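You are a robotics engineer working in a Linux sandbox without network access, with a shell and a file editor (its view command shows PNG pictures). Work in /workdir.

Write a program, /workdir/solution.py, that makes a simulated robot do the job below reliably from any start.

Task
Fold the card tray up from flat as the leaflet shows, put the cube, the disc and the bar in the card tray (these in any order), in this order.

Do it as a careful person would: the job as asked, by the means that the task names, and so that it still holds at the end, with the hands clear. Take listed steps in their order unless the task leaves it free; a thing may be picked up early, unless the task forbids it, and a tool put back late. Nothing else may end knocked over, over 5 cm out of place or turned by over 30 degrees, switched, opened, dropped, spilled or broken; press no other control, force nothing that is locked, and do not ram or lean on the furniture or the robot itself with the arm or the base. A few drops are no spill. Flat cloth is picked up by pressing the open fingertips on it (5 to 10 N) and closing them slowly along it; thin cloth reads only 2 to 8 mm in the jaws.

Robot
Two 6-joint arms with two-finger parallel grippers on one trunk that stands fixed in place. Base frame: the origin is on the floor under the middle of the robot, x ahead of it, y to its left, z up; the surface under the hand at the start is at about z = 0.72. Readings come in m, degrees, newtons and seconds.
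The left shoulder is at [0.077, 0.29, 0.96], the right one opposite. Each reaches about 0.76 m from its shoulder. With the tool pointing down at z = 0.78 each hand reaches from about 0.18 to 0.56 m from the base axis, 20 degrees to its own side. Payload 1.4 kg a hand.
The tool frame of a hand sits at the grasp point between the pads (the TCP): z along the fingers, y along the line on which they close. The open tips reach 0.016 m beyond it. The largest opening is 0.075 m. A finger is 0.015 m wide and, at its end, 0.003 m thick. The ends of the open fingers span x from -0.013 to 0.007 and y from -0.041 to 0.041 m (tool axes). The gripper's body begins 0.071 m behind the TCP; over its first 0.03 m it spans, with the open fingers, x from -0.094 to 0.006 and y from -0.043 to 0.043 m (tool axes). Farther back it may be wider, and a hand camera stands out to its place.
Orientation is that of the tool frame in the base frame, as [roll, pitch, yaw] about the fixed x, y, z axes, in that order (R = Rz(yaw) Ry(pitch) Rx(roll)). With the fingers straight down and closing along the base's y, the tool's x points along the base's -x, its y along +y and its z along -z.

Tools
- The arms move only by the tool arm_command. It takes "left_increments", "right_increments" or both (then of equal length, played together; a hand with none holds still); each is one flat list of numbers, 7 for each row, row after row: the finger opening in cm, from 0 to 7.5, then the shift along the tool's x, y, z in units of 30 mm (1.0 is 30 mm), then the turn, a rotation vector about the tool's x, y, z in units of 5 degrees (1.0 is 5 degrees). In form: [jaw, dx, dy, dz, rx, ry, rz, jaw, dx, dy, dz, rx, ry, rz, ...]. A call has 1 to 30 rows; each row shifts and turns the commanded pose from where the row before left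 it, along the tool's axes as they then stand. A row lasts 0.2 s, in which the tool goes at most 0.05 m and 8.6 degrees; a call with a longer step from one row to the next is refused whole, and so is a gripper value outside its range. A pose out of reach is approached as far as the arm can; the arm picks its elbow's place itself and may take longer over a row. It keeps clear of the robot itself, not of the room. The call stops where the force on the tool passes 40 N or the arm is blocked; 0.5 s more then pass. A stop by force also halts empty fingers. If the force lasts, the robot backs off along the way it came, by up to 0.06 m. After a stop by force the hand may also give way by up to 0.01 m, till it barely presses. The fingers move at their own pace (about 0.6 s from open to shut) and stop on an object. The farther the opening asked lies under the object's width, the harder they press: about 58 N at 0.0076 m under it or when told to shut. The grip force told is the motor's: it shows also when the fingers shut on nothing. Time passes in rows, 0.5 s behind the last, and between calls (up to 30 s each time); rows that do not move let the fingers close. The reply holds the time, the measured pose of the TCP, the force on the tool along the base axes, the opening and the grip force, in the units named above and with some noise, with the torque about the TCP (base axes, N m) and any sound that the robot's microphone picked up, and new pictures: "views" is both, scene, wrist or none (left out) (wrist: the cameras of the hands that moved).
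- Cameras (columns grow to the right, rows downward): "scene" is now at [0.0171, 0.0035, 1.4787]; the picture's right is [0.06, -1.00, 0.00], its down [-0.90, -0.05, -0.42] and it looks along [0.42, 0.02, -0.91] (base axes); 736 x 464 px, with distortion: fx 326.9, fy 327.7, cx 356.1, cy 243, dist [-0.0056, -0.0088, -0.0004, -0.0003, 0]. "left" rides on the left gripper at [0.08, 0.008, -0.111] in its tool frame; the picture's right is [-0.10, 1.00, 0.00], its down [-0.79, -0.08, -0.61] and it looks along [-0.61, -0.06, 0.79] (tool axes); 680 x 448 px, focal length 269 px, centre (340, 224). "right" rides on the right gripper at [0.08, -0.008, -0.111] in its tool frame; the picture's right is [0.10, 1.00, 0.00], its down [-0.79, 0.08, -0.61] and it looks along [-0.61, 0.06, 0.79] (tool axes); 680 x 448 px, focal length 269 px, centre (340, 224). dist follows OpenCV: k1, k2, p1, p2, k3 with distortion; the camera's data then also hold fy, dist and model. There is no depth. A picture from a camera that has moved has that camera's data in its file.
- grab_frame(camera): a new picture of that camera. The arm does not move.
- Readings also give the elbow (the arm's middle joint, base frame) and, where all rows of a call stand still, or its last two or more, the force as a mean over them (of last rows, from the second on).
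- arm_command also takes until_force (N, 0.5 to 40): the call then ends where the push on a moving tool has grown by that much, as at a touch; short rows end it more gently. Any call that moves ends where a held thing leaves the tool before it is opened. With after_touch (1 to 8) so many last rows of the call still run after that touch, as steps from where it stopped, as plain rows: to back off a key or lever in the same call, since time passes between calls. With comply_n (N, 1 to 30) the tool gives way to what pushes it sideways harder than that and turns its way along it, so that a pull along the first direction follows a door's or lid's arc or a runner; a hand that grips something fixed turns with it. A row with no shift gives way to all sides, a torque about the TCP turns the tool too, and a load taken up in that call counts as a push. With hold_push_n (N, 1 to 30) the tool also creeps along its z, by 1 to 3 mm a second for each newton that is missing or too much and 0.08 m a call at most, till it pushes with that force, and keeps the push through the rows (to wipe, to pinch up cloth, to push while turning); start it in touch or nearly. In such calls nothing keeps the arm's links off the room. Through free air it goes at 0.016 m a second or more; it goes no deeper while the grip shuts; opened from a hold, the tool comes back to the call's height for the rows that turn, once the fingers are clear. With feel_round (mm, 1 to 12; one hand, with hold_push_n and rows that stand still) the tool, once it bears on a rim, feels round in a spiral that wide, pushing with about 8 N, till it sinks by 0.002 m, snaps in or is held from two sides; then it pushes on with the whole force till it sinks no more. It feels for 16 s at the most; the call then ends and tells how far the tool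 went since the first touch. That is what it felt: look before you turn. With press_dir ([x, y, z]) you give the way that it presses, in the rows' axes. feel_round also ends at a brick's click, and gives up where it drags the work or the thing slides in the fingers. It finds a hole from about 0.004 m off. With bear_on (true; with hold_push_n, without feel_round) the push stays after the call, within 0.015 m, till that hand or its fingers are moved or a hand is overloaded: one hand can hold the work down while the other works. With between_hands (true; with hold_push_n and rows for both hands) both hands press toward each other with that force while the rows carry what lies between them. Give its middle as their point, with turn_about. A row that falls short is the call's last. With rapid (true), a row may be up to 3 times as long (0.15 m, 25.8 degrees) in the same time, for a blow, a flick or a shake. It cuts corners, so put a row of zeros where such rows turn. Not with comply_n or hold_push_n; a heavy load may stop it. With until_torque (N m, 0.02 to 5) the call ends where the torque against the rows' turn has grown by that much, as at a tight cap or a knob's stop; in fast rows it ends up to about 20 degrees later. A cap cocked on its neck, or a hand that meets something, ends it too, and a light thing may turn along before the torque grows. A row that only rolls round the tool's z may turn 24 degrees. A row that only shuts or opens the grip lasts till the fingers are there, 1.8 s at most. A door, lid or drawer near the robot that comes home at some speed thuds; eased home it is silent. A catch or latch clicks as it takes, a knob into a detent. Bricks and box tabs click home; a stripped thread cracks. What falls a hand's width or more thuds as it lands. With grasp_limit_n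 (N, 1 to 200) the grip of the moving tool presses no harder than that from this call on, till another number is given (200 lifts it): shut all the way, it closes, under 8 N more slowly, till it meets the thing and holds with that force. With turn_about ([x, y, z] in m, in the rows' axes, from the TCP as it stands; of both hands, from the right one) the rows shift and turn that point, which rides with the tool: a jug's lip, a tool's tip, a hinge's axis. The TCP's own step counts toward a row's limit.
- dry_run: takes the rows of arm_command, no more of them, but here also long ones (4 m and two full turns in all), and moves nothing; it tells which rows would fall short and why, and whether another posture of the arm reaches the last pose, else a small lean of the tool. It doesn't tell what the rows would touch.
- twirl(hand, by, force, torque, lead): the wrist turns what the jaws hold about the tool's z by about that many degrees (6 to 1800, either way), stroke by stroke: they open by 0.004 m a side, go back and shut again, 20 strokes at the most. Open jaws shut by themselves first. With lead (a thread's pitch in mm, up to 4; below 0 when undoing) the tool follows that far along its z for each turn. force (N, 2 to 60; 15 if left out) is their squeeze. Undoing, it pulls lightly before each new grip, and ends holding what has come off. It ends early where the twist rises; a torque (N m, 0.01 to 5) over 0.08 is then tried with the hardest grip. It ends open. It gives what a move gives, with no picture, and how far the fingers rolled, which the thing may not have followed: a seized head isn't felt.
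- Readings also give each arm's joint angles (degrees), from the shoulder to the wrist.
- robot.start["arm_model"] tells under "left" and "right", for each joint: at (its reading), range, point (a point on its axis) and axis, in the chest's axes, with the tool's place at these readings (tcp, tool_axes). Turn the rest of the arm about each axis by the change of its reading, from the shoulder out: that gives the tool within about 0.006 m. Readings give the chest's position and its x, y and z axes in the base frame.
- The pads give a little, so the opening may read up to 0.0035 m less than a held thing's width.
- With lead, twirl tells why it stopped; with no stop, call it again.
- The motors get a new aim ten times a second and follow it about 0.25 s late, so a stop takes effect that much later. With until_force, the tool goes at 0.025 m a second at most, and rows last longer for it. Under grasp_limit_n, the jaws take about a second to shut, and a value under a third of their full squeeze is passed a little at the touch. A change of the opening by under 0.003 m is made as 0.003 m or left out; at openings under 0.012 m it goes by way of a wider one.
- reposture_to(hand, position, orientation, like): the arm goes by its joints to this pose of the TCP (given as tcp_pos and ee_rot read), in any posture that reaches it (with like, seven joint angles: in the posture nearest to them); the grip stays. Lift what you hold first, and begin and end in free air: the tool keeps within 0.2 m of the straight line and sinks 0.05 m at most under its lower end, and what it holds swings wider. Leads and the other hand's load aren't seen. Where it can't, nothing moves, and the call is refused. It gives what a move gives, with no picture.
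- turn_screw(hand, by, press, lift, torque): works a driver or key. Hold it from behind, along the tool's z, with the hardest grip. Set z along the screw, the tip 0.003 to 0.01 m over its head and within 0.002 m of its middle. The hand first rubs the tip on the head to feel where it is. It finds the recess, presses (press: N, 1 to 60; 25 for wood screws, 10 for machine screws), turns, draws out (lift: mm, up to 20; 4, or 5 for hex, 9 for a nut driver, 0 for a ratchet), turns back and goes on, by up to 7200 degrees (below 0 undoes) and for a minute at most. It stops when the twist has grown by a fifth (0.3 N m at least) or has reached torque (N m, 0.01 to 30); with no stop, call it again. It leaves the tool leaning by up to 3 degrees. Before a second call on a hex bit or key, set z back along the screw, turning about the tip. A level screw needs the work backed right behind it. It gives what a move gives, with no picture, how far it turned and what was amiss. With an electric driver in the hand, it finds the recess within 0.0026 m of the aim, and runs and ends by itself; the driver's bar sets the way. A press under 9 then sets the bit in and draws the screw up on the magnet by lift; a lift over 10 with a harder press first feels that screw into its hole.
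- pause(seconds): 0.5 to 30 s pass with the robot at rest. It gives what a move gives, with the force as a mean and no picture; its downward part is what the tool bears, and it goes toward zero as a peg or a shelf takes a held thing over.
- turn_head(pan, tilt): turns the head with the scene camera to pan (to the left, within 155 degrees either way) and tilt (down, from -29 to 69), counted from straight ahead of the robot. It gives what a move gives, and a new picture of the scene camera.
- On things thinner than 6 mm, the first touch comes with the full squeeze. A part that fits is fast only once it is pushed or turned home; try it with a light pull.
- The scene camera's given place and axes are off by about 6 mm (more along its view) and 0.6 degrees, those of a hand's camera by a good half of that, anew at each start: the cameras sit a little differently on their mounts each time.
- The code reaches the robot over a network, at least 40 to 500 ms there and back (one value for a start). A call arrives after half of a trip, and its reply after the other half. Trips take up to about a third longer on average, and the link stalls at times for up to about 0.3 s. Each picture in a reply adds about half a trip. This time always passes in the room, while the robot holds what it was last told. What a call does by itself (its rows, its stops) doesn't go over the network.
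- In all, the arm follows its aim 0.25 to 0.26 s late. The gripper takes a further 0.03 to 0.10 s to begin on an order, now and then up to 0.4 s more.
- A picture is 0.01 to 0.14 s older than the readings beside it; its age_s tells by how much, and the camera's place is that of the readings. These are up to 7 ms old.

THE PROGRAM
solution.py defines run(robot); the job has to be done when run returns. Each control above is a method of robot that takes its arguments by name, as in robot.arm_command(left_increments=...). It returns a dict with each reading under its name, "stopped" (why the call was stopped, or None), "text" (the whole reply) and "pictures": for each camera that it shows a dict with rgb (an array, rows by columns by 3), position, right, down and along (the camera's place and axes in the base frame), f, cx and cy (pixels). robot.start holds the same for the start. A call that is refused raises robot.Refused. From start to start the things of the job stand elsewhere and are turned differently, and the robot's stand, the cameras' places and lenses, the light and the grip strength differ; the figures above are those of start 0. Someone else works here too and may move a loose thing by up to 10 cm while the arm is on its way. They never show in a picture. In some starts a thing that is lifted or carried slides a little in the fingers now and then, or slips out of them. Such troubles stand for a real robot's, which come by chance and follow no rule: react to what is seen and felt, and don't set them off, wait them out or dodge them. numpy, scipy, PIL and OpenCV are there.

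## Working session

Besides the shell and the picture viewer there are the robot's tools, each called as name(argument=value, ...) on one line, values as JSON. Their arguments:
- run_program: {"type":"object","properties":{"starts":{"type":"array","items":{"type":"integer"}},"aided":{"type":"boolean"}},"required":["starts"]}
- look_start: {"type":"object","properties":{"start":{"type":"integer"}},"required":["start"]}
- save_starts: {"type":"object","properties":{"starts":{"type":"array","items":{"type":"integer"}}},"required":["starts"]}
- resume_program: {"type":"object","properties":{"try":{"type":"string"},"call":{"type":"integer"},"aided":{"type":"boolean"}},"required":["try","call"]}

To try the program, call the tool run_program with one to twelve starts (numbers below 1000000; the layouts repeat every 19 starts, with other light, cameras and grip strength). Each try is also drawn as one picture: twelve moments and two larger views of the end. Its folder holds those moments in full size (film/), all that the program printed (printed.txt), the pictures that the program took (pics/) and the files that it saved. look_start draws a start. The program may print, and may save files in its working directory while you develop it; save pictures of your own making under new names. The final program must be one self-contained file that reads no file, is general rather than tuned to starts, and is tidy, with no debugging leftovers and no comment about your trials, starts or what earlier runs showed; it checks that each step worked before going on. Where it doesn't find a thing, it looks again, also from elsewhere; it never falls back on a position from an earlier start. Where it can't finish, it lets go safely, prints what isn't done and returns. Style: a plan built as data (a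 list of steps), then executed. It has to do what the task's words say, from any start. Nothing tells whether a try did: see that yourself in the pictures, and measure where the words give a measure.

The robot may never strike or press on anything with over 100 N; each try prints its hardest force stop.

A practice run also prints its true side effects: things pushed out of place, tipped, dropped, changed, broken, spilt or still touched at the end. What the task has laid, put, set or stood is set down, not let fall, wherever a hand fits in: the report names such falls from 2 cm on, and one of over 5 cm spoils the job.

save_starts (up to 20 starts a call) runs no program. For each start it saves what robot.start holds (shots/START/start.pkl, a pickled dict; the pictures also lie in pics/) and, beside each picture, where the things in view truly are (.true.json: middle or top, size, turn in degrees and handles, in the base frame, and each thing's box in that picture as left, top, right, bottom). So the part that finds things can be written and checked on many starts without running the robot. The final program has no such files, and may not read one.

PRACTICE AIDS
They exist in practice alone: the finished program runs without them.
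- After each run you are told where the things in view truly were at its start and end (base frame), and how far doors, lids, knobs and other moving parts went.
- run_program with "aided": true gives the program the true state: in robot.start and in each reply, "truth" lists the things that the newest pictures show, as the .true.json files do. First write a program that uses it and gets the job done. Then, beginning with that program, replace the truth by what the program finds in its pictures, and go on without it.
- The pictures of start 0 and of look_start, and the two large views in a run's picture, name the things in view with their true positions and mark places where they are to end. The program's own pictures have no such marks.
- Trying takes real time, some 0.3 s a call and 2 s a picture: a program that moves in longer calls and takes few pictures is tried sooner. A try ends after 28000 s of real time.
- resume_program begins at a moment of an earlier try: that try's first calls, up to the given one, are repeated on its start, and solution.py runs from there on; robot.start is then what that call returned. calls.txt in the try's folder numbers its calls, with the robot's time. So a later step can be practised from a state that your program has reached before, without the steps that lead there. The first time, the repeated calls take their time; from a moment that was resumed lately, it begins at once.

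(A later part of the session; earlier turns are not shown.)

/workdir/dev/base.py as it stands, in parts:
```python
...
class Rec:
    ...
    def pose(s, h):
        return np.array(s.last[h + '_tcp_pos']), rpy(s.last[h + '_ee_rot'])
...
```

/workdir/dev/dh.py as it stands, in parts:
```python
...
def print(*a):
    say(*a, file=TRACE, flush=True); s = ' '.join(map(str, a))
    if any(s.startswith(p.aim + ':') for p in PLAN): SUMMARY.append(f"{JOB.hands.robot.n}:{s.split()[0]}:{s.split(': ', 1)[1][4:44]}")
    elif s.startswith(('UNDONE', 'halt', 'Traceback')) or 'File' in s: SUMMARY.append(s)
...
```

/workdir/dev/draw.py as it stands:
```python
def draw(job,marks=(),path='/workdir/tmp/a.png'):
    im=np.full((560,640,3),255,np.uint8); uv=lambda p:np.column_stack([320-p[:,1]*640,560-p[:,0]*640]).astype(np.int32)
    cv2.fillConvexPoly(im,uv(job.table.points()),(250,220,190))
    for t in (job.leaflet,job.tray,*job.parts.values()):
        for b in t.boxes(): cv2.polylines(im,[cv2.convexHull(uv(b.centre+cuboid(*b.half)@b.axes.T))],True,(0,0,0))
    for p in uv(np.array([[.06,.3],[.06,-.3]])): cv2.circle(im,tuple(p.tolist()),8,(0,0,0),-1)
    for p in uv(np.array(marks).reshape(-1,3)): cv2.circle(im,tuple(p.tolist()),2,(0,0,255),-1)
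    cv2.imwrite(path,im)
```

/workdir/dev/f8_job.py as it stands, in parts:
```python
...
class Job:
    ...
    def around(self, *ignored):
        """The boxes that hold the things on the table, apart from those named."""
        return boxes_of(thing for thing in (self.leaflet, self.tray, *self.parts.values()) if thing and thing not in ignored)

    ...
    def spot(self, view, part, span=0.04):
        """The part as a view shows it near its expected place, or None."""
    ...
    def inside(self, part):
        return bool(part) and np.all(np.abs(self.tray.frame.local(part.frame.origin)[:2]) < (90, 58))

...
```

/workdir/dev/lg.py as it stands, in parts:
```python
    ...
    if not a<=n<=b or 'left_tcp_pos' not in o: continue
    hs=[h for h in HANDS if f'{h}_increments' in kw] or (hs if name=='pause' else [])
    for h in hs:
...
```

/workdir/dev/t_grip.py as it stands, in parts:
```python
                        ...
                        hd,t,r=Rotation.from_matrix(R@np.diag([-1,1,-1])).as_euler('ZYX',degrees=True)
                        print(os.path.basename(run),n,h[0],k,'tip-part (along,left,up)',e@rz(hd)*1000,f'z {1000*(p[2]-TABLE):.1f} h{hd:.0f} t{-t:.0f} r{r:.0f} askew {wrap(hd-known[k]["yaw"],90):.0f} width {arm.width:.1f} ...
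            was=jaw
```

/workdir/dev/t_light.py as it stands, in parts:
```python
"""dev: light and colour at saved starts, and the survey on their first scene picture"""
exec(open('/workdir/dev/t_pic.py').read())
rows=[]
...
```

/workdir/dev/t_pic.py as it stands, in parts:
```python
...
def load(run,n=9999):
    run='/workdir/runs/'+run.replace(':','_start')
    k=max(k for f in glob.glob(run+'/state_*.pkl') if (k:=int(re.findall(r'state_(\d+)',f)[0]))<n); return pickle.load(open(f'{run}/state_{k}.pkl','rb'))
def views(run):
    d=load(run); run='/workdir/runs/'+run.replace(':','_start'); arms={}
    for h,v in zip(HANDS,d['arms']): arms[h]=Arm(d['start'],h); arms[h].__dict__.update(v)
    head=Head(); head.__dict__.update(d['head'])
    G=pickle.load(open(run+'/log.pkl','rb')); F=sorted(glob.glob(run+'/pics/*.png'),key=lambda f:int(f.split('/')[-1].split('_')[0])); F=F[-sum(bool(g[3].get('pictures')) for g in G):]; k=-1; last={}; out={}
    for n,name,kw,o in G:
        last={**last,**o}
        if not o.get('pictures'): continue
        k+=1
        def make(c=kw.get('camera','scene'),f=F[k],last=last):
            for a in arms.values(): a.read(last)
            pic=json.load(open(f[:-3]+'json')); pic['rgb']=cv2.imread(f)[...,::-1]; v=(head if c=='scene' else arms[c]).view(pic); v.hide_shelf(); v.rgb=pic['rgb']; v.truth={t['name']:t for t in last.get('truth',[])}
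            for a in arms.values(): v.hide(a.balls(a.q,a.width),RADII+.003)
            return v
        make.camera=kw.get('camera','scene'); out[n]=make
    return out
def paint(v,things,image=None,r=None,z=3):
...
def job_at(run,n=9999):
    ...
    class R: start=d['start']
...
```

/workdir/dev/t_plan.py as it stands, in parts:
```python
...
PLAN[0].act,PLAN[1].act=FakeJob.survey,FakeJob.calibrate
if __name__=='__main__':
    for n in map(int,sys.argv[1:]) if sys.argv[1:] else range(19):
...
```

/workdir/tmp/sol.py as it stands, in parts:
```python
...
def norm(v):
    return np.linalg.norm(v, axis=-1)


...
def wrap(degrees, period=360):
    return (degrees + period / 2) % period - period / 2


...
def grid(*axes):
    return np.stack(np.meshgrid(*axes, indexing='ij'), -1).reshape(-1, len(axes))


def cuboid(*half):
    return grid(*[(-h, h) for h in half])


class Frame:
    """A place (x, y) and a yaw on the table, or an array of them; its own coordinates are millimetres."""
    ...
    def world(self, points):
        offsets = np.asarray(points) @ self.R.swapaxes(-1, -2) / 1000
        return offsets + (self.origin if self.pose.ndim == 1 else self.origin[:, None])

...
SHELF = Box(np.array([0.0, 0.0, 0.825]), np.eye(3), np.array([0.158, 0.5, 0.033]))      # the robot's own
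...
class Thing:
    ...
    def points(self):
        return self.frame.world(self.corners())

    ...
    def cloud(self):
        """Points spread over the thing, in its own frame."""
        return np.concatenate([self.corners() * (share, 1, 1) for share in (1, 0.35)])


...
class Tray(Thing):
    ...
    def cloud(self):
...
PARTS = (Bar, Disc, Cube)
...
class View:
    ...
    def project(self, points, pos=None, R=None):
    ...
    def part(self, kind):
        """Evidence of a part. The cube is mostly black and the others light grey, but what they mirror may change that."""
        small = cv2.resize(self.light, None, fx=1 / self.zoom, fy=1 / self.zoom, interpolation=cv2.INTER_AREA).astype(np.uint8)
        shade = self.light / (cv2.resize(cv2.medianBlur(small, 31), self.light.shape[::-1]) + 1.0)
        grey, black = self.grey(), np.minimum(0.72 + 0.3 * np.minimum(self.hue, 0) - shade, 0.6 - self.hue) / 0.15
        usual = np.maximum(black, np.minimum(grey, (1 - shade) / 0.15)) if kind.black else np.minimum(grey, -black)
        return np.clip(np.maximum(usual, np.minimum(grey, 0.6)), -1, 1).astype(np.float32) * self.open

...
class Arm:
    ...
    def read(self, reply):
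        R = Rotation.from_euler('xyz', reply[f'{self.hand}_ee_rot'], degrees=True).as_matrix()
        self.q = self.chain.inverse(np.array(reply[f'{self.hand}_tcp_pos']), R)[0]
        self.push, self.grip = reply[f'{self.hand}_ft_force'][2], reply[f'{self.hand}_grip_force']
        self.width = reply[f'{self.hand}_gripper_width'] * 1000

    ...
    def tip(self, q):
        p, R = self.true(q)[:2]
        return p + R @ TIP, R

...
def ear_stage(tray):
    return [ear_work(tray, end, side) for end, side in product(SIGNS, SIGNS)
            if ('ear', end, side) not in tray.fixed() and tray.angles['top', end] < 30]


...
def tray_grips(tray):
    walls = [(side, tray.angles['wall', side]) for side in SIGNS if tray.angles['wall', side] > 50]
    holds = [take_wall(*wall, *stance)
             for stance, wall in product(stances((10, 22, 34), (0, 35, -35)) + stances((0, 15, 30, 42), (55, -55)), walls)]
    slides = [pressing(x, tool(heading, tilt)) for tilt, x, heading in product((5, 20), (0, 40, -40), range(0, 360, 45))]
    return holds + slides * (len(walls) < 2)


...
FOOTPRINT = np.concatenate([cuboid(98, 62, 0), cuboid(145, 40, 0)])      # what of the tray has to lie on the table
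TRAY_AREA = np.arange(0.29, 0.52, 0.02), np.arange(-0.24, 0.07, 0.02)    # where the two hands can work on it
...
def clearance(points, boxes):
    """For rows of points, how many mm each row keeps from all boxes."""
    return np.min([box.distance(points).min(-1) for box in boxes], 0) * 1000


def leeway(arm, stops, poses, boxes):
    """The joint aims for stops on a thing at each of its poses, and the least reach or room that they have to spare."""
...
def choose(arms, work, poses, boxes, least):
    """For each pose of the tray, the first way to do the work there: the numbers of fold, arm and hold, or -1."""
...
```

run_program(starts=[105,106], aided=true)

```text
start 105: the program ran to its end; ended at 2259 s after 795 calls; force stops 1, the hardest at 40 N; side effects: none; picture: runs/090_start105/film.png
truly, at the start (base frame, m): card tray middle [0.384, -0.102, 0.721], turned -132.0 degrees; cube middle [0.686, -0.085, 0.736], turned 31.0 degrees; card tray inside top [0.387, -0.105, 0.723], turned -132.0 degrees; disc middle [0.667, 0.176, 0.73], turned -100.0 degrees; bar middle [0.578, 0.118, 0.729], turned -167.0 degrees; card tray right outer wall middle [0.3, -0.195, 0.721], turned to 0.0 degrees (shut 90.0, open 0.0); card tray right front ear middle [0.238, -0.135, 0.721], turned to 0.0 degrees (shut 90.0, open 0.0); card tray front wall middle [0.319, -0.043, 0.721], turned to 0.0 degrees (shut 90.0, open 0.0); card tray right wall top middle [0.28, -0.217, 0.721], turned to 0.0 degrees (shut 90.0, open 0.0); card tray right inner wall middle [0.261, -0.239, 0.721], turned to 0.0 degrees (shut 90.0, open 0.0); card tray right back ear middle [0.367, -0.251, 0.721], turned to 0.0 degrees (shut 90.0, open 0.0); card tray back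 wall middle [0.45, -0.161, 0.721], turned to 0.0 degrees (shut 90.0, open 0.0); card tray left front ear middle [0.402, 0.047, 0.721], turned to 0.0 degrees (shut 90.0, open 0.0); card tray left outer wall middle [0.468, -0.009, 0.721], turned to 0.0 degrees (shut 90.0, open 0.0); card tray left wall top middle [0.488, 0.013, 0.721], turned to 0.0 degrees (shut 90.0, open 0.0); card tray left back ear middle [0.53, -0.07, 0.721], turned to 0.0 degrees (shut 90.0, open 0.0)
truly, at the end (base frame, m): card tray middle [0.394, -0.143, 0.721], turned 78.0 degrees; cube middle [0.686, -0.085, 0.736], turned 31.0 degrees; card tray inside top [0.39, -0.142, 0.723], turned 78.0 degrees; disc middle [0.767, 0.176, 0.73], turned 3.0 degrees; bar middle [0.39, -0.143, 0.732], turned -117.0 degrees; black air hose middle [0.182, -0.456, 0.724]; red air hose middle [0.149, -0.489, 0.724]; card tray left wall top middle [0.373, -0.236, 0.774], turned to 92.6 degrees (shut 90.0, open 0.0); card tray left outer wall middle [0.373, -0.239, 0.748], turned to 89.5 degrees (shut 90.0, open 0.0); black hose plug middle [0.28, -0.553, 0.727], turned 45.0 degrees; card tray left inner wall middle [0.374, -0.232, 0.748], turned to 86.7 degrees (shut 90.0, open 0.0); yellow air hose middle [0.116, -0.521, 0.724]; red hose plug middle [0.254, -0.594, 0.727], turned 45.0 degrees; yellow hose plug middle [0.221, -0.627, 0.727], turned 45.0 degrees; card tray back wall middle [0.334, -0.13, 0.748], turned to 90.6 degrees (shut 90.0, open 0.0); card tray front wall middle [0.454, -0.156, 0.748], turned to 89.4 degrees (shut 90.0, open 0.0)
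truly, parts that move: card tray right outer wall turns from 90 (shut) to 0 (open) degrees: 0 at the start, -0.1 to 90.5 on the way, 89.5 at the end; card tray right front ear turns from 90 (shut) to 0 (open) degrees: 0 at the start, -20.1 to 153.6 on the way, 89.5 at the end; card tray front wall turns from 90 (shut) to 0 (open) degrees: 0 at the start, 0 to 145.2 on the way, 89.4 at the end; card tray right wall top turns from 90 (shut) to 0 (open) degrees: 0 at the start, -0.1 to 93.6 on the way, 92.1 at the end; card tray right inner wall turns from 90 (shut) to 0 (open) degrees: 0 at the start, -0.1 to 110.7 on the way, 87.1 at the end; card tray right back ear turns from 90 (shut) to 0 (open) degrees: 0 at the start, -20.5 to 150.9 on the way, 89.5 at the end; card tray back wall turns from 90 (shut) to 0 (open) degrees: 0 at the start, 0 to 145.4 on the way, 90.6 at the end; card tray left front ear turns from 90 (shut) to 0 (open) degrees: 0 at the start, -20.1 to 152.1 on the way, 89.5 at the end
164:stand:right arm was held up: stopped in row 1  | 539:put:left arm was held up: stopped in row 4 ( | 552:put:left arm was held up: stopped in row 3 ( | 564:put:left arm was held up: stopped in row 4 ( | 579:put:left arm was held up: stopped in row 4 ( | 603:put:disc is not to be seen | 630:put:disc is not to be seen | 657:put:disc is not to be seen | 684:put:disc is not to be seen | 711:put:disc is not to be seen | 738:put:disc is not to be seen | 765:put:disc is not to be seen | 792:put:disc is not to be seen | UNDONE ['put the disc in the tray'] clicks {('locked', 1): 2, ('locked', -1): 2} calls 795 t 2258

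start 106: the program ran to its end; ended at 1722 s after 412 calls; force stops 0; side effects: none; picture: runs/090_start106/film.png
truly, at the start (base frame, m): card tray middle [0.292, -0.041, 0.721], turned -131.0 degrees; cube middle [0.522, 0.078, 0.736], turned 147.0 degrees; card tray inside top [0.295, -0.044, 0.723], turned -131.0 degrees; disc middle [0.678, 0.117, 0.73], turned 105.0 degrees; bar middle [0.479, 0.189, 0.729], turned -76.0 degrees; card tray right outer wall middle [0.209, -0.135, 0.721], turned to 0.0 degrees (shut 90.0, open 0.0); card tray front wall middle [0.226, 0.017, 0.721], turned to 0.0 degrees (shut 90.0, open 0.0); card tray back wall middle [0.358, -0.1, 0.721], turned to 0.0 degrees (shut 90.0, open 0.0); card tray right front ear middle [0.146, -0.075, 0.721], turned to 0.0 degrees (shut 90.0, open 0.0); card tray right wall top middle [0.19, -0.157, 0.721], turned to 0.0 degrees (shut 90.0, open 0.0); card tray left front ear middle [0.308, 0.108, 0.721], turned to 0.0 degrees (shut 90.0, open 0.0); card tray right back ear middle [0.276, -0.19, 0.721], turned to 0.0 degrees (shut 90.0, open 0.0); card tray right inner wall middle [0.17, -0.179, 0.721], turned to 0.0 degrees (shut 90.0, open 0.0); card tray left outer wall middle [0.375, 0.053, 0.721], turned to 0.0 degrees (shut 90.0, open 0.0); card tray left wall top middle [0.394, 0.075, 0.721], turned to 0.0 degrees (shut 90.0, open 0.0); card tray left inner wall middle [0.414, 0.097, 0.721], turned to 0.0 degrees (shut 90.0, open 0.0)
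truly, at the end (base frame, m): card tray middle [0.336, -0.118, 0.722], turned -108.0 degrees; cube middle [0.522, 0.078, 0.736], turned 147.0 degrees; card tray inside top [0.34, -0.119, 0.723], turned -108.0 degrees; disc middle [0.678, 0.117, 0.73], turned 105.0 degrees; bar middle [0.479, 0.189, 0.729], turned -76.0 degrees; card tray right inner wall middle [0.28, -0.293, 0.722], turned to -0.0 degrees (shut 90.0, open 0.0); card tray right front ear middle [0.235, -0.213, 0.746], turned to -8.2 degrees (shut 90.0, open 0.0); card tray right wall top middle [0.289, -0.265, 0.722], turned to 0.7 degrees (shut 90.0, open 0.0); black air hose middle [0.076, -0.421, 0.724]; black hose plug middle [0.174, -0.518, 0.727], turned 45.0 degrees; card tray right outer wall middle [0.298, -0.237, 0.722], turned to -0.0 degrees (shut 90.0, open 0.0); card tray right back ear middle [0.341, -0.219, 0.748], turned to 89.9 degrees (shut 90.0, open 0.0); red air hose middle [0.043, -0.453, 0.724]; red hose plug middle [0.148, -0.558, 0.727], turned 45.0 degrees; yellow air hose middle [0.01, -0.486, 0.724]; yellow hose plug middle [0.115, -0.591, 0.727], turned 45.0 degrees
truly, parts that move: card tray right outer wall turns from 90 (shut) to 0 (open) degrees: 0 at the start, -0.1 to 1.8 on the way, -0 at the end; card tray front wall turns from 90 (shut) to 0 (open) degrees: 0 at the start, 0 to 145.1 on the way, 86.5 at the end; card tray back wall turns from 90 (shut) to 0 (open) degrees: 0 at the start, 0 to 145.4 on the way, 87.2 at the end; card tray right front ear turns from 90 (shut) to 0 (open) degrees: 0 at the start, -19.7 to 0 on the way, -8.2 at the end; card tray right wall top turns from 90 (shut) to 0 (open) degrees: 0 at the start, -0.1 to 0.7 on the way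, 0.7 at the end; card tray left front ear turns from 90 (shut) to 0 (open) degrees: 0 at the start, -19.7 to 152.1 on the way, 91 at the end; card tray right back ear turns from 90 (shut) to 0 (open) degrees: 0 at the start, -20.7 to 151.4 on the way, 89.9 at the end; card tray right inner wall turns from 90 (shut) to 0 (open) degrees: 0 at the start, 0 to 0 on the way, -0 at the end
352:swing:e is no room to go on | 356:swing:e is no room to go on | 360:swing:e is no room to go on | 364:swing:e is no room to go on | 368:swing:e is no room to go on | 372:swing:e is no room to go on | 376:swing:e is no room to go on | 380:swing:e is no room to go on | 384:swing:e is no room to go on | 388:swing:e is no room to go on | 392:swing:e is no room to go on | 396:swing:e is no room to go on | 400:swing:e is no room to go on | 404:swing:e is no room to go on | 408:swing:e is no room to go on | 412:swing:e is no room to go on | UNDONE ['swing the ears in'] clicks {} calls 412 t 1722
```

```bash
cd /workdir; tail -n +1 runs/090_start105/trace.txt | cut -c1-220 | sed -n '1,6p;/^5[0-9][0-9] /,/^60[0-9] /p' | head -60; echo; grep -v '^   ' runs/090_start106/trace.txt | cut -c1-200 | head -30
```

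```text
6 t14 find q0.98 (0.385,-0.107,-132) err [ 1.4 -4.7] 0 bar [-4.6 -7.4]-2 disc [ -7.5 -10.4]-6 cube [-10.7  -6.6]7
42 t99 learn q0.97 (0.379,-0.097,-132) err [-4.7  4.9] -0 bar [-8.1  0.4]-2 disc [-8.8 -1.9]-6 cube [-17.1   1.5]-2
70 t182 stand r10@44 q0.98 (0.382,-0.099,-132) err [-4.2  4.7] -0 w+ 13/10 
99 t268 stand r11@72 q0.96 (0.385,-0.102,-132) err [-4.5  4.7] -0 w+ 22/20 
119 t323 stand r10@101 q1.00 (0.395,-0.109,-133) err [-3.1  4.4] -0 w+ 74/72 
145 t406 stand r10@121 q0.94 (0.391,-0.105,-133) err [-3.9  4.9] -0 w- 4/1 
514 t1631 roll l2@486 r41@493 q1.00 (0.389,-0.139,77) err [-5.   4.3] -1 w- 90/89 o- 90/90 t- 90/93 i- 90/87 
527 t1667 put l13@516 l4@523 q1.00 (0.390,-0.138,77) err [-4.2  4.7] -1 disc [-9.5 -1.6]-4 cube [-16.6   0.6]7 bar* [-4.9  4.1]-1
   [533] stopped in row 4 (left hand): the held thing left the tool; the commanded pose is now the measured one
539 t1698 put l8@529 q1.00 (0.390,-0.138,77) err [-4.2  4.7] -1 cube [-16.6   0.6]7 bar* [-3.9  3.7]-1 disc [-7.8 -1.5]2
put the disc in the tray: the left arm was held up: stopped in row 4 (left hand): the held thing left the tool; the commanded pose is now the measured one
   [546] stopped in row 3 (left hand): the held thing left the tool; the commanded pose is now the measured one
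552 t1731 put l7@541 q1.00 (0.390,-0.138,77) err [-4.2  4.7] -1 cube [-16.6   0.6]7 bar* [-3.9  3.7]-1 disc [-10.3  -1.1]1
put the disc in the tray: the left arm was held up: stopped in row 3 (left hand): the held thing left the tool; the commanded pose is now the measured one
   [558] stopped in row 4 (left hand): the held thing left the tool; the commanded pose is now the measured one
564 t1763 put l8@554 q1.00 (0.390,-0.138,77) err [-4.2  4.7] -1 cube [-16.6   0.6]7 bar* [-4.8  4.1]-1 disc [-13.1  -2.2]-1
put the disc in the tray: the left arm was held up: stopped in row 4 (left hand): the held thing left the tool; the commanded pose is now the measured one
   [573] stopped in row 4 (left hand): the held thing left the tool; the commanded pose is now the measured one
579 t1803 put l9@568 q1.00 (0.390,-0.138,77) err [-4.2  4.7] -1 cube [-16.6   0.6]7 bar* [-3.9  3.7]-1
put the disc in the tray: the left arm was held up: stopped in row 4 (left hand): the held thing left the tool; the commanded pose is now the measured one
603 t1852 put q1.00 (0.387,-0.138,77) err [-6.7  4.9] -1 cube [-21.4   1.2]0 bar* [-7.4  4.3]-1

6 t11 find q0.99 (0.282,-0.035,-132) err [-10.2   6.1] -1 bar [-10.    2.7]-1 disc [-13.5  -0. ]-3 cube [-18.    3.6]-1
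42 t87 learn q1.00 (0.286,-0.044,-132) err [-5.6 -3. ] -1 bar [-7.2 -7.2]1 disc [-9.2 -7.8]3 cube [-14.1  -5.7]5
65 t159 stand r10@44 q1.00 (0.292,-0.047,-132) err [-4.2 -2.9] -1 w+ 14/10 
94 t236 stand r11@67 q1.00 (0.297,-0.052,-132) err [-3.4 -2.8] -1 w+ 29/28 
115 t286 stand r10@96 q0.96 (0.302,-0.057,-132) err [-4.  -1.8] 0 w+ 72/72 
139 t364 stand r10@117 q0.96 (0.299,-0.056,-132) err [-5.5 -3. ] 0 w- 15/16 
167 t446 stand r11@141 q0.97 (0.294,-0.052,-131) err [-5.1 -2.6] 0 
198 t530 stand l11@169 q0.96 (0.287,-0.050,-131) err [-5.6 -2.1] -0 w- 29/31 e++ 3/0 
209 t564 stand r10@200 q1.00 (0.349,-0.141,-121) err [-5.1 -3.2] -1 
230 t618 stand r10@211 q0.99 (0.347,-0.138,-120) err [-5.9 -2.7] -0 w- 74/72 w+ 69/70 e++ 0/0 
242 t676 crease r11@232 q0.97 (0.353,-0.140,-119) err [-5.8 -2.9] -0 w+ 85/87 e-+ -5/-9 e++ -8/-9 
254 t736 crease r11@244 q0.99 (0.346,-0.140,-119) err [-5.6 -3.6] -1 w- 88/87 w+ 76/76 e-- -7/-8 e-+ -9/-9 e+- -9/-8 e++ -5/-9 
267 t762 crease r7@256 q0.99 (0.350,-0.140,-118) err [-5.  -2.9] -0 w+ 86/86 
292 t842 swing l2@269 r13@278 q0.99 (0.350,-0.141,-118) err [-5.6 -2.9] -0 e++ 90/90 
315 t927 swing r2@294 l13@301 q0.97 (0.351,-0.139,-118) err [-5.1 -2.2] 0 e-- 90/91 
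326 t960 swing r8@317 q0.98 (0.331,-0.121,-108) err [-5.2 -2.7] 0 
348 t1047 swing r2@328 l13@333 q1.00 (0.331,-0.120,-108) err [-4.9 -1.9] 0 e-+ 90/91 
352 t1089 swing q1.00 (0.331,-0.120,-108) err [-4.5 -2.1] 0 w+ 89/87 
swing the ears in: there is no room to go on
356 t1131 swing q0.99 (0.332,-0.120,-108) err [-4.4 -2.1] 0 
swing the ears in: there is no room to go on
360 t1173 swing q0.99 (0.332,-0.120,-108) err [-4.5 -2.1] 0 
swing the ears in: there is no room to go on
364 t1215 swing q0.98 (0.331,-0.120,-108) err [-4.5 -2. ] 0 
swing the ears in: there is no room to go on
368 t1258 swing q0.99 (0.332,-0.120,-108) err [-4.4 -2. ] 0 
swing the ears in: there is no room to go on
372 t1300 swing q1.00 (0.332,-0.120,-108) err [-4.4 -2. ] 0 
swing the ears in: there is no room to go on
376 t1342 swing q0.99 (0.332,-0.120,-108) err [-4.5 -2. ] 0 
```

```bash
cd /workdir/dev; cat > t_disc.py <<'E'
exec(open('t_pic.py').read())
run=sys.argv[1]; a,b=int(sys.argv[2]),int(sys.argv[3]); name=sys.argv[4]; kind={k.name:k for k in PARTS}[name]
job=job_at(run,a); V=views(run); arm=job.hands.cameras[sys.argv[5]]; h=arm.hand
G=pickle.load(open('/workdir/runs/'+run.replace(':','_start')+'/log.pkl','rb')); ims=[]
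for n,nm,kw,o in G:
    if not a<=n<=b: continue
    if o.get('pictures'):
        T={t['name']:t for t in o['truth']}.get(name); v=V[n]()
        if T:
            guess=kind((*T['centre'][:2],T['yaw']+90)); s=job.spot(v,guess)
            print(n,V[n].camera,'truth',np.array(T['centre'])*1000,'seen',s and s.frame.pose*(1000,1000,1))
            if V[n].camera!='scene' and s: ims+=[np.vstack([paint(v,[s,guess],r=75,z=2),paint(v,[s],v.part(kind),r=75,z=2),paint(v,[s],np.clip(v.hue,-1,1),r=75,z=2)])]
    elif f'{h}_increments' in kw:
        arm.read(o); p,R=arm.tip(arm.q); hd,t,r=Rotation.from_matrix(R@np.diag([-1,1,-1])).as_euler('ZYX',degrees=True)
        print(n,len(kw[f'{h}_increments'])//7,'tip',p*1000,'raw tcp',np.array(o[h+'_tcp_pos'])*1000,f'h{hd:.0f} t{-t:.0f} r{r:.0f}',o[h+'_ft_force'],f"jaw {kw[f'{h}_increments'][-7]*10:.0f}/{arm.width:.1f} g{o[h+'_grip_force']:.0f}",(o['stopped'] or '')[:50])
if ims: cv2.imwrite('o1.png',np.hstack(ims))
E
python t_disc.py 090:105 527 579 disc left
```

```text
527 scene truth [667. 176. 730.] seen [657.2 173.2 -10. ]
528 18 tip [657.  176.5 789.9] raw tcp [663.6 164.6 816.7] h16 t33 r0 [-11.0, 4.5, 1.2] jaw 70/70.1 g0 
529 left truth [667. 176. 730.] seen [644.9 185.  -10. ]
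530 9 tip [645.6 185.3 725.4] raw tcp [653.5 173.8 751.3] h16 t34 r0 [-0.3, -0.2, 2.9] jaw 70/70.1 g0 
531 3 tip [648.3 184.4 725. ] raw tcp [656.  172.8 751.1] h16 t34 r0 [-11.0, 3.1, 1.8] jaw 70/70.1 g0 
532 6 tip [648.4 184.6 725.1] raw tcp [656.2 173.  751.2] h16 t34 r0 [-3.2, 0.3, 2.6] jaw 0/42.2 g54 
533 14 tip [637.3 178.3 747.4] raw tcp [644.7 166.7 773.2] h16 t33 r0 [1.3, -1.1, -0.6] jaw 0/0.0 g38 stopped in row 4 (left hand): the held thing left 
534 5 tip [637.3 178.4 747.4] raw tcp [644.7 166.8 773.2] h16 t33 r0 [0.4, 0.2, -0.6] jaw 30/30.1 g0 
535 9 tip [584.5 161.5 831.7] raw tcp [590.  149.7 856.5] h16 t34 r0 [9.1, -2.6, -1.6] jaw 30/30.1 g0 
538 14 tip [227.9 274.  959.2] raw tcp [239.3 268.4 976.1] h-11 t9 r2 [1.9, -2.0, 1.6] jaw 75/74.9 g0 
539 scene truth [675. 178. 730.] seen [665.1 176.5  -9. ]
540 18 tip [669.3 175.2 790.5] raw tcp [674.9 165.3 819. ] h-7 t34 r-0 [-11.1, 3.5, 1.0] jaw 70/70.1 g0 
541 left truth [675. 178. 730.] seen [652.9 190.1  -9. ]
542 9 tip [655.5 191.6 725.6] raw tcp [662.7 182.3 753.1] h-7 t34 r0 [-1.4, -0.4, 2.4] jaw 70/70.1 g0 
543 3 tip [654.5 190.4 722.8] raw tcp [661.7 181.1 750.2] h-8 t34 r0 [-6.8, 0.6, 2.5] jaw 70/70.1 g0 
544 3 tip [655.2 190.3 723.2] raw tcp [662.4 181.  750.6] h-8 t34 r0 [0.0, 0.5, 1.9] jaw 70/70.1 g0 
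545 6 tip [655.5 189.4 723.3] raw tcp [662.6 180.2 750.8] h-8 t34 r-0 [4.7, 0.1, 4.9] jaw 0/42.2 g54 
546 11 tip [645.1 186.3 744.2] raw tcp [652.  177.  771.4] h-8 t33 r-0 [1.4, -0.2, -0.1] jaw 0/0.0 g39 stopped in row 3 (left hand): the held thing left 
547 5 tip [645.  186.6 744. ] raw tcp [651.9 177.3 771.2] h-8 t33 r-0 [-0.3, -0.6, 0.4] jaw 30/30.1 g0 
548 9 tip [587.9 194.  831.6] raw tcp [593.6 185.1 858. ] h-8 t34 r-0 [7.5, -1.6, -0.5] jaw 30/30.1 g0 
551 14 tip [227.2 275.2 961.9] raw tcp [238.6 269.6 978.7] h-11 t9 r2 [1.6, -1.1, 1.5] jaw 75/74.6 g0 
552 scene truth [704. 174. 730.] seen [693.2 172.6 -11. ]
553 18 tip [696.7 171.4 791.9] raw tcp [699.2 161.9 821.8] h-10 t44 r-0 [-11.7, 3.5, 1.4] jaw 70/69.8 g0 
554 left truth [704. 174. 730.] seen [676.2 188.8 -11. ]
555 10 tip [679.6 186.6 722.7] raw tcp [683.4 178.  751.1] h-10 t44 r-0 [-9.0, 1.4, 4.0] jaw 70/69.8 g0 
556 3 tip [682.6 186.  723.9] raw tcp [686.1 177.3 752.4] h-10 t44 r-0 [0.5, -0.4, 1.8] jaw 70/69.8 g0 
557 3 tip [681.6 187.6 722.3] raw tcp [685.2 179.  750.7] h-10 t44 r-0 [1.0, -0.3, 1.9] jaw 70/69.8 g0 
558 6 tip [684.1 186.7 724.5] raw tcp [687.5 178.  753. ] h-10 t45 r-0 [1.4, 0.0, -0.5] jaw 0/0.0 g42 stopped in row 4 (left hand): the held thing left 
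559 5 tip [682.1 186.6 722.4] raw tcp [685.6 178.  750.8] h-10 t45 r-0 [-1.9, 0.9, 0.0] jaw 30/30.1 g0 
560 11 tip [594.7 202.2 809.2] raw tcp [597.  194.5 835.4] h-10 t44 r0 [6.4, -1.6, -1.6] jaw 30/30.1 g0 
563 18 tip [227.6 275.5 960.2] raw tcp [239.2 270.  976.9] h-11 t9 r2 [2.6, -1.5, 2.4] jaw 75/74.6 g0 
564 scene truth [744. 165. 730.] seen [733.4 163.2  69. ]
565 19 tip [735.4 161.5 791.1] raw tcp [735.  154.3 822.7] h-22 t51 r0 [3.0, -0.1, 1.7] jaw 70/69.4 g0 
566 left truth [744. 165. 730.] seen [720.7 190.3  69. ]
567 7 tip [724.8 191.6 786.8] raw tcp [726.7 179.2 816.5] h8 t50 r0 [11.7, -1.6, -2.8] jaw 70/69.4 g0 
568 left truth [744. 165. 730.] seen [717.  183.3  69. ]
569 9 tip [720.5 183.7 718.3] raw tcp [723.1 171.4 747.1] h8 t51 r0 [-4.7, 1.5, 3.2] jaw 70/69.4 g0 
570 3 tip [725.8 184.6 721.8] raw tcp [728.1 172.4 750.9] h9 t52 r-0 [-12.0, 2.1, 3.0] jaw 70/69.4 g0 
571 3 tip [720.6 184.7 715. ] raw tcp [723.3 172.5 743.8] h8 t51 r0 [6.8, -0.7, -1.6] jaw 70/69.4 g0 
572 3 tip [722.6 183.8 718.3] raw tcp [725.1 171.6 747.2] h8 t51 r-0 [8.0, -1.0, -3.4] jaw 70/69.4 g0 
573 6 tip [721.7 183.9 717.7] raw tcp [724.2 171.7 746.6] h8 t51 r-0 [0.4, -0.4, -0.7] jaw 0/0.0 g42 stopped in row 4 (left hand): the held thing left 
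574 5 tip [719.4 184.6 714.4] raw tcp [722.1 172.4 743.2] h8 t50 r0 [10.7, -3.0, -2.7] jaw 30/30.1 g0 
575 12 tip [621.  168.9 801.5] raw tcp [621.3 157.2 826.7] h9 t51 r-0 [6.7, -1.1, -1.8] jaw 30/30.1 g0 
578 19 tip [225.9 274.  960.6] raw tcp [237.3 268.6 977.4] h-11 t9 r2 [1.5, 0.1, 0.9] jaw 75/74.9 g0 
579 scene truth [767. 176. 730.] seen [779.1 191.6  93. ]
```

View /workdir/dev/o1.png

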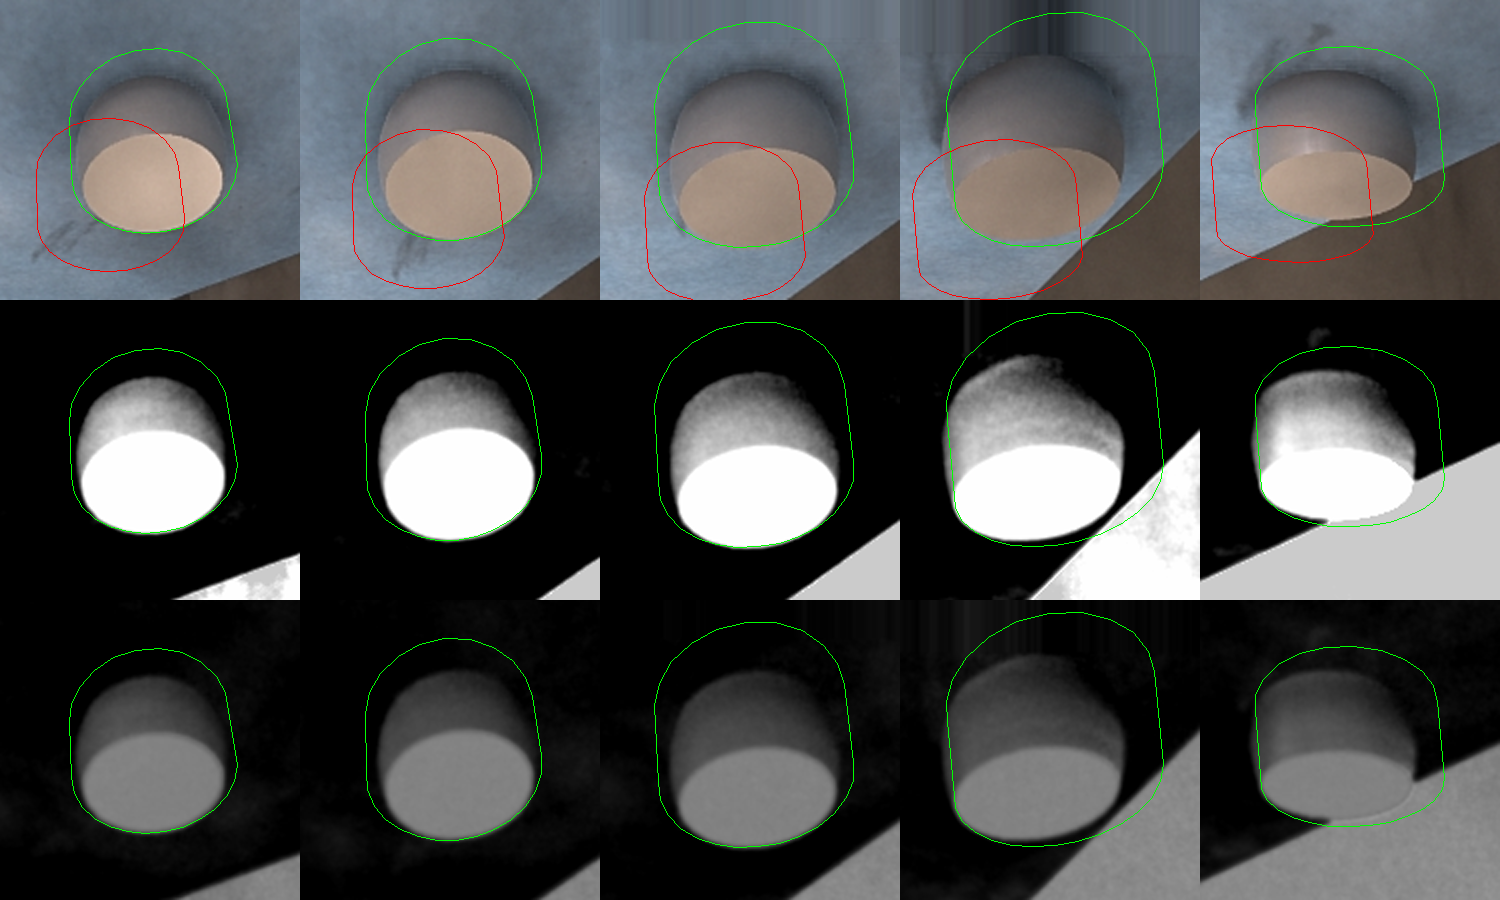

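```bash
cd /workdir/dev; cat > t_range.py <<'E'
"""true height error of the hand cameras over parts, from the true picture boxes"""
exec(open('t_pic.py').read())
def cases(runs):
    for run in runs:
        try: V=views(run)
        except Exception as e: print(run,e); continue
        G=pickle.load(open('/workdir/runs/'+run.replace(':','_start')+'/log.pkl','rb'))
        for n,nm,kw,o in G:
            if not o.get('pictures') or V[n].camera=='scene' or n<300: continue
            T={t['name']:t for t in o['truth']}
            P=np.array(o[V[n].camera+'_tcp_pos']) if V[n].camera+'_tcp_pos' in o else None
            v=None
            for k in PARTS:
                if k.name in T:
                    v=v or V[n]()
                    if norm(v.pos-T[k.name]['centre'])<0.22 and abs(v.project(np.array(T[k.name]['centre']))[0]-340)<110: yield run,n,k,T[k.name],v
if __name__=='__main__':
    for run,n,k,T,v in cases(['090:105']): print(n,T)
E
python t_range.py | head -3; ls -d /workdir/runs/0[78]* /workdir/runs/09* | wc -l; ls /workdir/runs/*/log.pkl | sed 's/.*runs.//;s/.log.pkl//' | tail -75 | tr '\n' ' '
```

```text
323 {'name': 'bar', 'centre': [0.578, 0.118, 0.729], 'size': [0.018, 0.07, 0.018], 'yaw': -167.0, 'tilt': 0, 'foot_top_z': [0.72, 0.738]}
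516 {'name': 'bar', 'centre': [0.578, 0.118, 0.729], 'size': [0.018, 0.07, 0.018], 'yaw': -167.0, 'tilt': 0, 'foot_top_z': [0.72, 0.738]}
523 {'name': 'bar', 'centre': [0.388, -0.143, 0.791], 'size': [0.018, 0.07, 0.018], 'yaw': -118.0, 'tilt': 1, 'foot_top_z': [0.782, 0.801]}
60
054_start10 055_start10 056_start0 056_start1 056_start2 056_start3 056_start4 056_start5 056_start6 056_start7 056_start8 056_start9 057_start0 058_start0 059_start0 060_start0 061_start0 062_start0 063_start0 064_start0 065_start0 066_start0 067_start0 068_start0 069_start0 070_start0 071_start0 072_start0 073_start0 074_start0 075_start0 076_start0 077_start1 077_start2 077_start3 077_start4 078_start1 078_start12 078_start16 078_start3 078_start4 078_start5 079_start1 079_start10 079_start11 079_start13 079_start6 079_start7 079_start8 079_start9 080_start11 081_start11 082_start19 082_start21 082_start27 082_start30 082_start33 082_start34 082_start36 082_start37 083_start41 083_start44 083_start47 083_start48 084_start39 084_start42 084_start43 084_start45 084_start50 084_start51 084_start54 084_start66 085_start42 090_start105 090_start106 
```

```bash
cd /workdir/dev; cat > t_106.py <<'E'
exec(open('t_pic.py').read())
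job=job_at('090:106',353); tray=job.tray
print(tray.frame.pose,{k:round(v) for k,v in tray.angles.items()},tray.marks,job.leaflet.frame.pose)
works=ear_stage(tray); boxes=job.around(tray); print([w.mark for w in works])
work=works[0]
for arm in job.arms:
    print(arm.hand,'folds',np.array([leeway(arm,f,tray.frame.pose[None],boxes)[1][0] for f in work.folds]),'holds',np.array([leeway(arm,f,tray.frame.pose[None],boxes)[1][0] for f in work.holds]))
    print('  grips',np.sort([leeway(arm,g,tray.frame.pose[None],boxes)[1][0] for g in tray_grips(tray)])[::-1][:12])
places = grid(*TRAY_AREA, tray.frame.yaw + np.arange(0,360,10)); frames=Frame(places)
gaps = clearance(frames.world(tray.cloud()), boxes)
for margin in (10,5):
    free = (job.table.inside(frames.world(FOOTPRINT)).min(1) > 0) & (gaps > 5 + margin)
    ch=choose(job.arms,work,places[free],boxes,margin); g=places[free][ch[:,0]>=0]
    print(margin,free.sum(),len(g),Counter(np.round(wrap(g[:,2])).astype(int).tolist()))
    print(Counter(np.round(wrap(places[free][:,2])).astype(int).tolist()))
print('table',job.table.points()[:,:2]*1000)
print('now',clearance(tray.frame.world(tray.cloud()),boxes), clearance(tray.frame.world(tray.cloud()),[SHELF]))
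E
python t_106.py
```

```text
[   0.3   -0.1 -107.9] {('inner', 1): 0, ('inner', -1): 0, ('top', 1): 0, ('top', -1): 0, ('outer', 1): 0, ('outer', -1): 0, ('ear', 1, 1): 90, ('ear', 1, -1): -8, ('ear', -1, 1): 90, ('ear', -1, -1): 90, ('wall', 1): 89, ('wall', -1): 85} frozenset({('square', -1), ('square', 1), ('ear', 1, 1), ('ear', -1, -1), ('ear', -1, 1)}) [   0.5   -0.2 -133.2]
[('ear', 1, -1)]
right folds [-54.2  -7.3 -55.  -15.8 -55.7 -23.7] holds [ -0.5 -51.1 -29.5 -47.3  25.6 -24.4  -6.6 -52.8 -33.9 -49.4  25.1 -32.7]
  grips [62.8 55.9 55.8 54.9 54.5 52.7 50.8 50.4 47.  46.7 45.7 45.6]
left folds [ -56.4  -28.1  -63.2   -1.6 -101.    -3.7] holds [ 46.8   7.8  43.1  31.8  44.6 -22.3  44.9   1.5  41.6  34.   44.1 -27.6]
  grips [40.6 35.6 33.7 33.7 32.5 29.6 29.3 26.9 23.7 22.9 21.9 21.2]
10 146 10 Counter({72: 8, 82: 2})
Counter({-108: 21, 72: 21, 52: 17, -128: 17, 62: 16, -118: 16, 42: 12, -138: 12, -98: 5, 82: 5, 32: 2, -148: 2})
5 175 10 Counter({72: 8, 82: 2})
Counter({-108: 24, 72: 24, 62: 19, -118: 19, -138: 19, 52: 18, -128: 18, 42: 14, -98: 6, 82: 6, 32: 4, -148: 4})
table [[ 330.  130.]
 [ 195. -240.]
 [ 195. -490.]
 [ 285. -585.]
 [ 295. -595.]
 [ 310. -605.]
 [ 550. -610.]
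 [ 570. -610.]
 [ 595. -585.]
 [ 995. -130.]
 [ 995. -110.]
 [ 980.  -90.]
 [ 560.  330.]
 [ 535.  330.]
 [ 435.  235.]]
now 35.64494272499479 69.66215052009618
```

```bash
cd /workdir/dev; cat >> t_106.py <<'E'
import time
places = grid(np.arange(0.27,0.62,0.01),np.arange(-0.3,0.22,0.01), tray.frame.yaw + np.arange(0,360,10)); frames=Frame(places)
ok=job.table.inside(frames.world(FOOTPRINT)).min(1) > 0; places=places[ok]; frames=Frame(places)
gaps = clearance(frames.world(tray.cloud()), boxes)
for margin in (10,5,3):
    free = gaps > 5 + margin
    ch=choose(job.arms,work,places[free],boxes,margin); g=places[free][ch[:,0]>=0]
    print(margin,free.sum(),len(g),sorted(Counter(np.round(wrap(g[:,2])).astype(int).tolist()).items()))
    print('  ',g[np.abs(wrap(g[:,2]+108))<60][:12]*(1000,1000,1))
print(sorted(Counter(np.round(wrap(places[free][:,2])).astype(int).tolist()).items()))
im=np.full((900,900,3),255,np.uint8); px=lambda P:np.stack([450-P[...,1]*800,850-P[...,0]*800],-1).astype(np.int32)
cv2.polylines(im,[px(job.table.points())],True,(255,0,0))
for b in job.around()+[SHELF]: cv2.polylines(im,[cv2.convexHull(px(b.centre+cuboid(*b.half)@b.axes.T))],True,(0,0,0))
for p in px(places[free]): cv2.circle(im,tuple(map(int,p)),1,(0,160,0))
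for p in px(g): cv2.circle(im,tuple(map(int,p)),3,(0,0,255))
cv2.imwrite('o1.png',im[150:800,100:900])
E
python t_106.py | tail -n +28
```

```text
   []
5 843 61 [(-98, 2), (62, 1), (72, 41), (82, 17)]
   [[ 340.  -100.   -97.9]
 [ 350.   -90.   -97.9]]
3 936 80 [(-98, 4), (-88, 3), (62, 4), (72, 47), (82, 19), (92, 3)]
   [[ 340.  -100.   -97.9]
 [ 340.   -90.   -97.9]
 [ 350.   -90.   -97.9]
 [ 360.   -80.   -97.9]
 [ 370.   -40.   -87.9]
 [ 380.   -30.   -87.9]
 [ 380.   -20.   -87.9]]
[(-158, 3), (-148, 26), (-138, 80), (-128, 91), (-118, 98), (-108, 116), (-98, 55), (-88, 9), (22, 3), (32, 24), (42, 66), (52, 91), (62, 97), (72, 113), (82, 55), (92, 9)]
```

View /workdir/dev/o1.png

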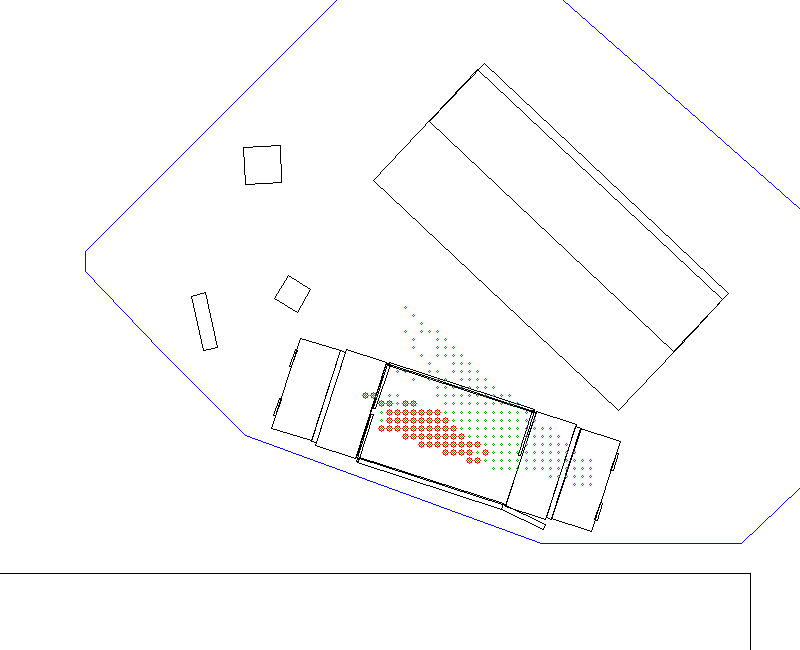

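```bash
cd /workdir/dev; nproc; free -g | head -2; cat t_plan.py; ls /workdir/shots | wc -l; ls
```

```text
2
               total        used        free      shared  buff/cache   available
Mem:               3           0           2           0           0           3
"""dev: runs the plan against an ideal kinematic world, on the saved layouts"""
import sys,pickle,json,time,numpy as np
src=''.join(open(f'/workdir/dev/{f}.py').read() for f in 'f1_base f2_things f3_see f4_arm f5_move f6_folds f7_plan f8_job'.split())
open('/workdir/tmp/sol.py','w').write(src); exec(compile(src,'/workdir/tmp/sol.py','exec'))
np.set_printoptions(precision=3,suppress=True,linewidth=200)
WORLDS=pickle.load(open('/workdir/dev/worlds.pkl','rb'))
exec(open('/workdir/dev/draw.py').read())
class Robot:
    Refused=RuntimeError
    def __init__(s,n): s.start=pickle.load(open(f'/workdir/shots/{n}/start.pkl','rb'))
class FakeHands(Hands):
    rows=0
    def call(s,control,**kw): return {}
    def view(s,camera): return None
    def settle(s,arm): pass
    def bear(s,*a): return 0.
    def play(s,arm,rows,limit=FIRM,**o):
        p,R=arm.chain.forward(np.vstack([arm.aim,rows[:,:6]]))[:2]
        if norm(np.diff(p,axis=0)).max()>0.05 or norm(rotvec(R[:-1].swapaxes(1,2)@R[1:])).max()>8.6: print('  LONG ROW',norm(np.diff(p,axis=0)).max(),norm(rotvec(R[:-1].swapaxes(1,2)@R[1:])).max())
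        arm.aim=arm.q=rows[-1,:6]; arm.jaw=rows[-1,6]; arm.width=arm.jaw or s.expect; arm.push=np.nan; arm.grip=20*(arm.jaw<60); s.rows+=len(rows)
    def follow(s,arm,frame,stops):
        s.expect=next((p.gap for p in stops if p.grip and p.gap),0); s.last=arm.hand,stops; Hands.follow(s,arm,frame,stops)
class FakeJob(Job):
    def __init__(s,n):
        Job.__init__(s,Robot(n)); s.hands.__class__=FakeHands; s.hands.expect=0; s.w=WORLDS[n]; s.story=[]
    def survey(s):
        for arm in s.away(): s.hands.travel(arm,np.r_[arm.aim[0],PARKED[arm.hand][1:]],OPEN,[])
        s.park(); w=s.w
        s.table,s.tray,s.leaflet=Table(w['table']),Tray(w['tray']),Leaflet(w['leaflet']); s.parts={k:k(w[k.name]) for k in PARTS}
    def calibrate(s): s.calibrated=True
    def check_tray(s,arm): pass
    def spot(s,view,part,span=0): return part
    def look(s,arms=(),outcomes=({},)):
        for arm in arms:
            if not s.gaze(arm,s.tray.points(),s.tray.frame): s.story.append('NOGAZE')
        s.park(); s.tray=s.tray.changed(0,outcomes[0]); o=outcomes[0]
        if len(o)==3: s.tray=s.tray.marked(('locked',list(o)[0][1]))
        s.tray=s.tray.marked(*[('square',k) for k in SIGNS if s.tray.angles['wall',k]>SQUARE])
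        hand=(arms[0].hand if arms else s.hands.last[0])[0]
        if o: c=list(o)[0]; s.story.append(f"{hand}:{c[0][0]}{''.join('+' if k>0 else '-' for k in c[1:])}{o[c]:.0f}")
        elif arms: s.story.append(f"[{hand} {s.tray.frame.pose[0]:.2f},{s.tray.frame.pose[1]:.2f},{wrap(s.tray.frame.yaw):.0f}]")
        else: s.story.append(f"{hand}:part{len(s.placed)}")
PLAN[0].act,PLAN[1].act=FakeJob.survey,FakeJob.calibrate
if __name__=='__main__':
    for n in map(int,sys.argv[1:]) if sys.argv[1:] else range(19):
        if WORLDS[n].get('bad'): continue
        t=time.time(); job=FakeJob(n); undone=carry_out(job,PLAN)
        print(n,np.array(job.w['tray']),' '.join(job.story),'| UNDONE '+undone[0].aim if undone else '| ok',f'{time.time()-t:.0f}s rows {job.hands.rows}',flush=True)
79
arm0.py
bak
base.py
cal.pkl
cal1.py
cal2.py
cal3.pkl
cal3.py
cal4.py
chain2.py
crops.py
dh.py
draw.py
dry.py
e1.py
e10.py
e11.py
e12.py
e13.py
e14.py
e15.py
e16.py
e17.py
e18.py
e19.py
e2.py
e20.py
e21.py
e22.py
e23.py
e24.py
e3.py
e4.py
e5.py
e6.py
e7.py
e8.py
e9.py
ed.py
f1_base.py
f2_things.py
f3_see.py
f4_arm.py
f5_move.py
f6_folds.py
f7_plan.py
f8_job.py
fake.py
fit2.py
geo1.py
kin.py
leaflets.pkl
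lg.py
map1.py
mk.sh
mkworlds.py
mkworlds2.py
mont.py
o1.png
old_crease.py
plate1.py
r.py
rect.py
rect2.py
s_arm.py
s_base.py
s_view.py
t_106.py
t_apex.py
t_check.py
t_col.py
t_cube.py
t_disc.py
t_find.py
t_fit.py
t_fric.py
t_grip.py
t_hyst.py
t_inside.py
t_leaf.py
t_light.py
t_map.py
t_moved.py
t_parts.py
t_parts2.py
t_pic.py
t_plan.py
t_put.py
t_range.py
t_refit.py
t_robust.py
t_room.py
t_spot.py
t_stiff.py
t_tips.py
tab.py
vis0.py
worlds.pkl
x1.py
x2.py
x3.py
xp.py
```

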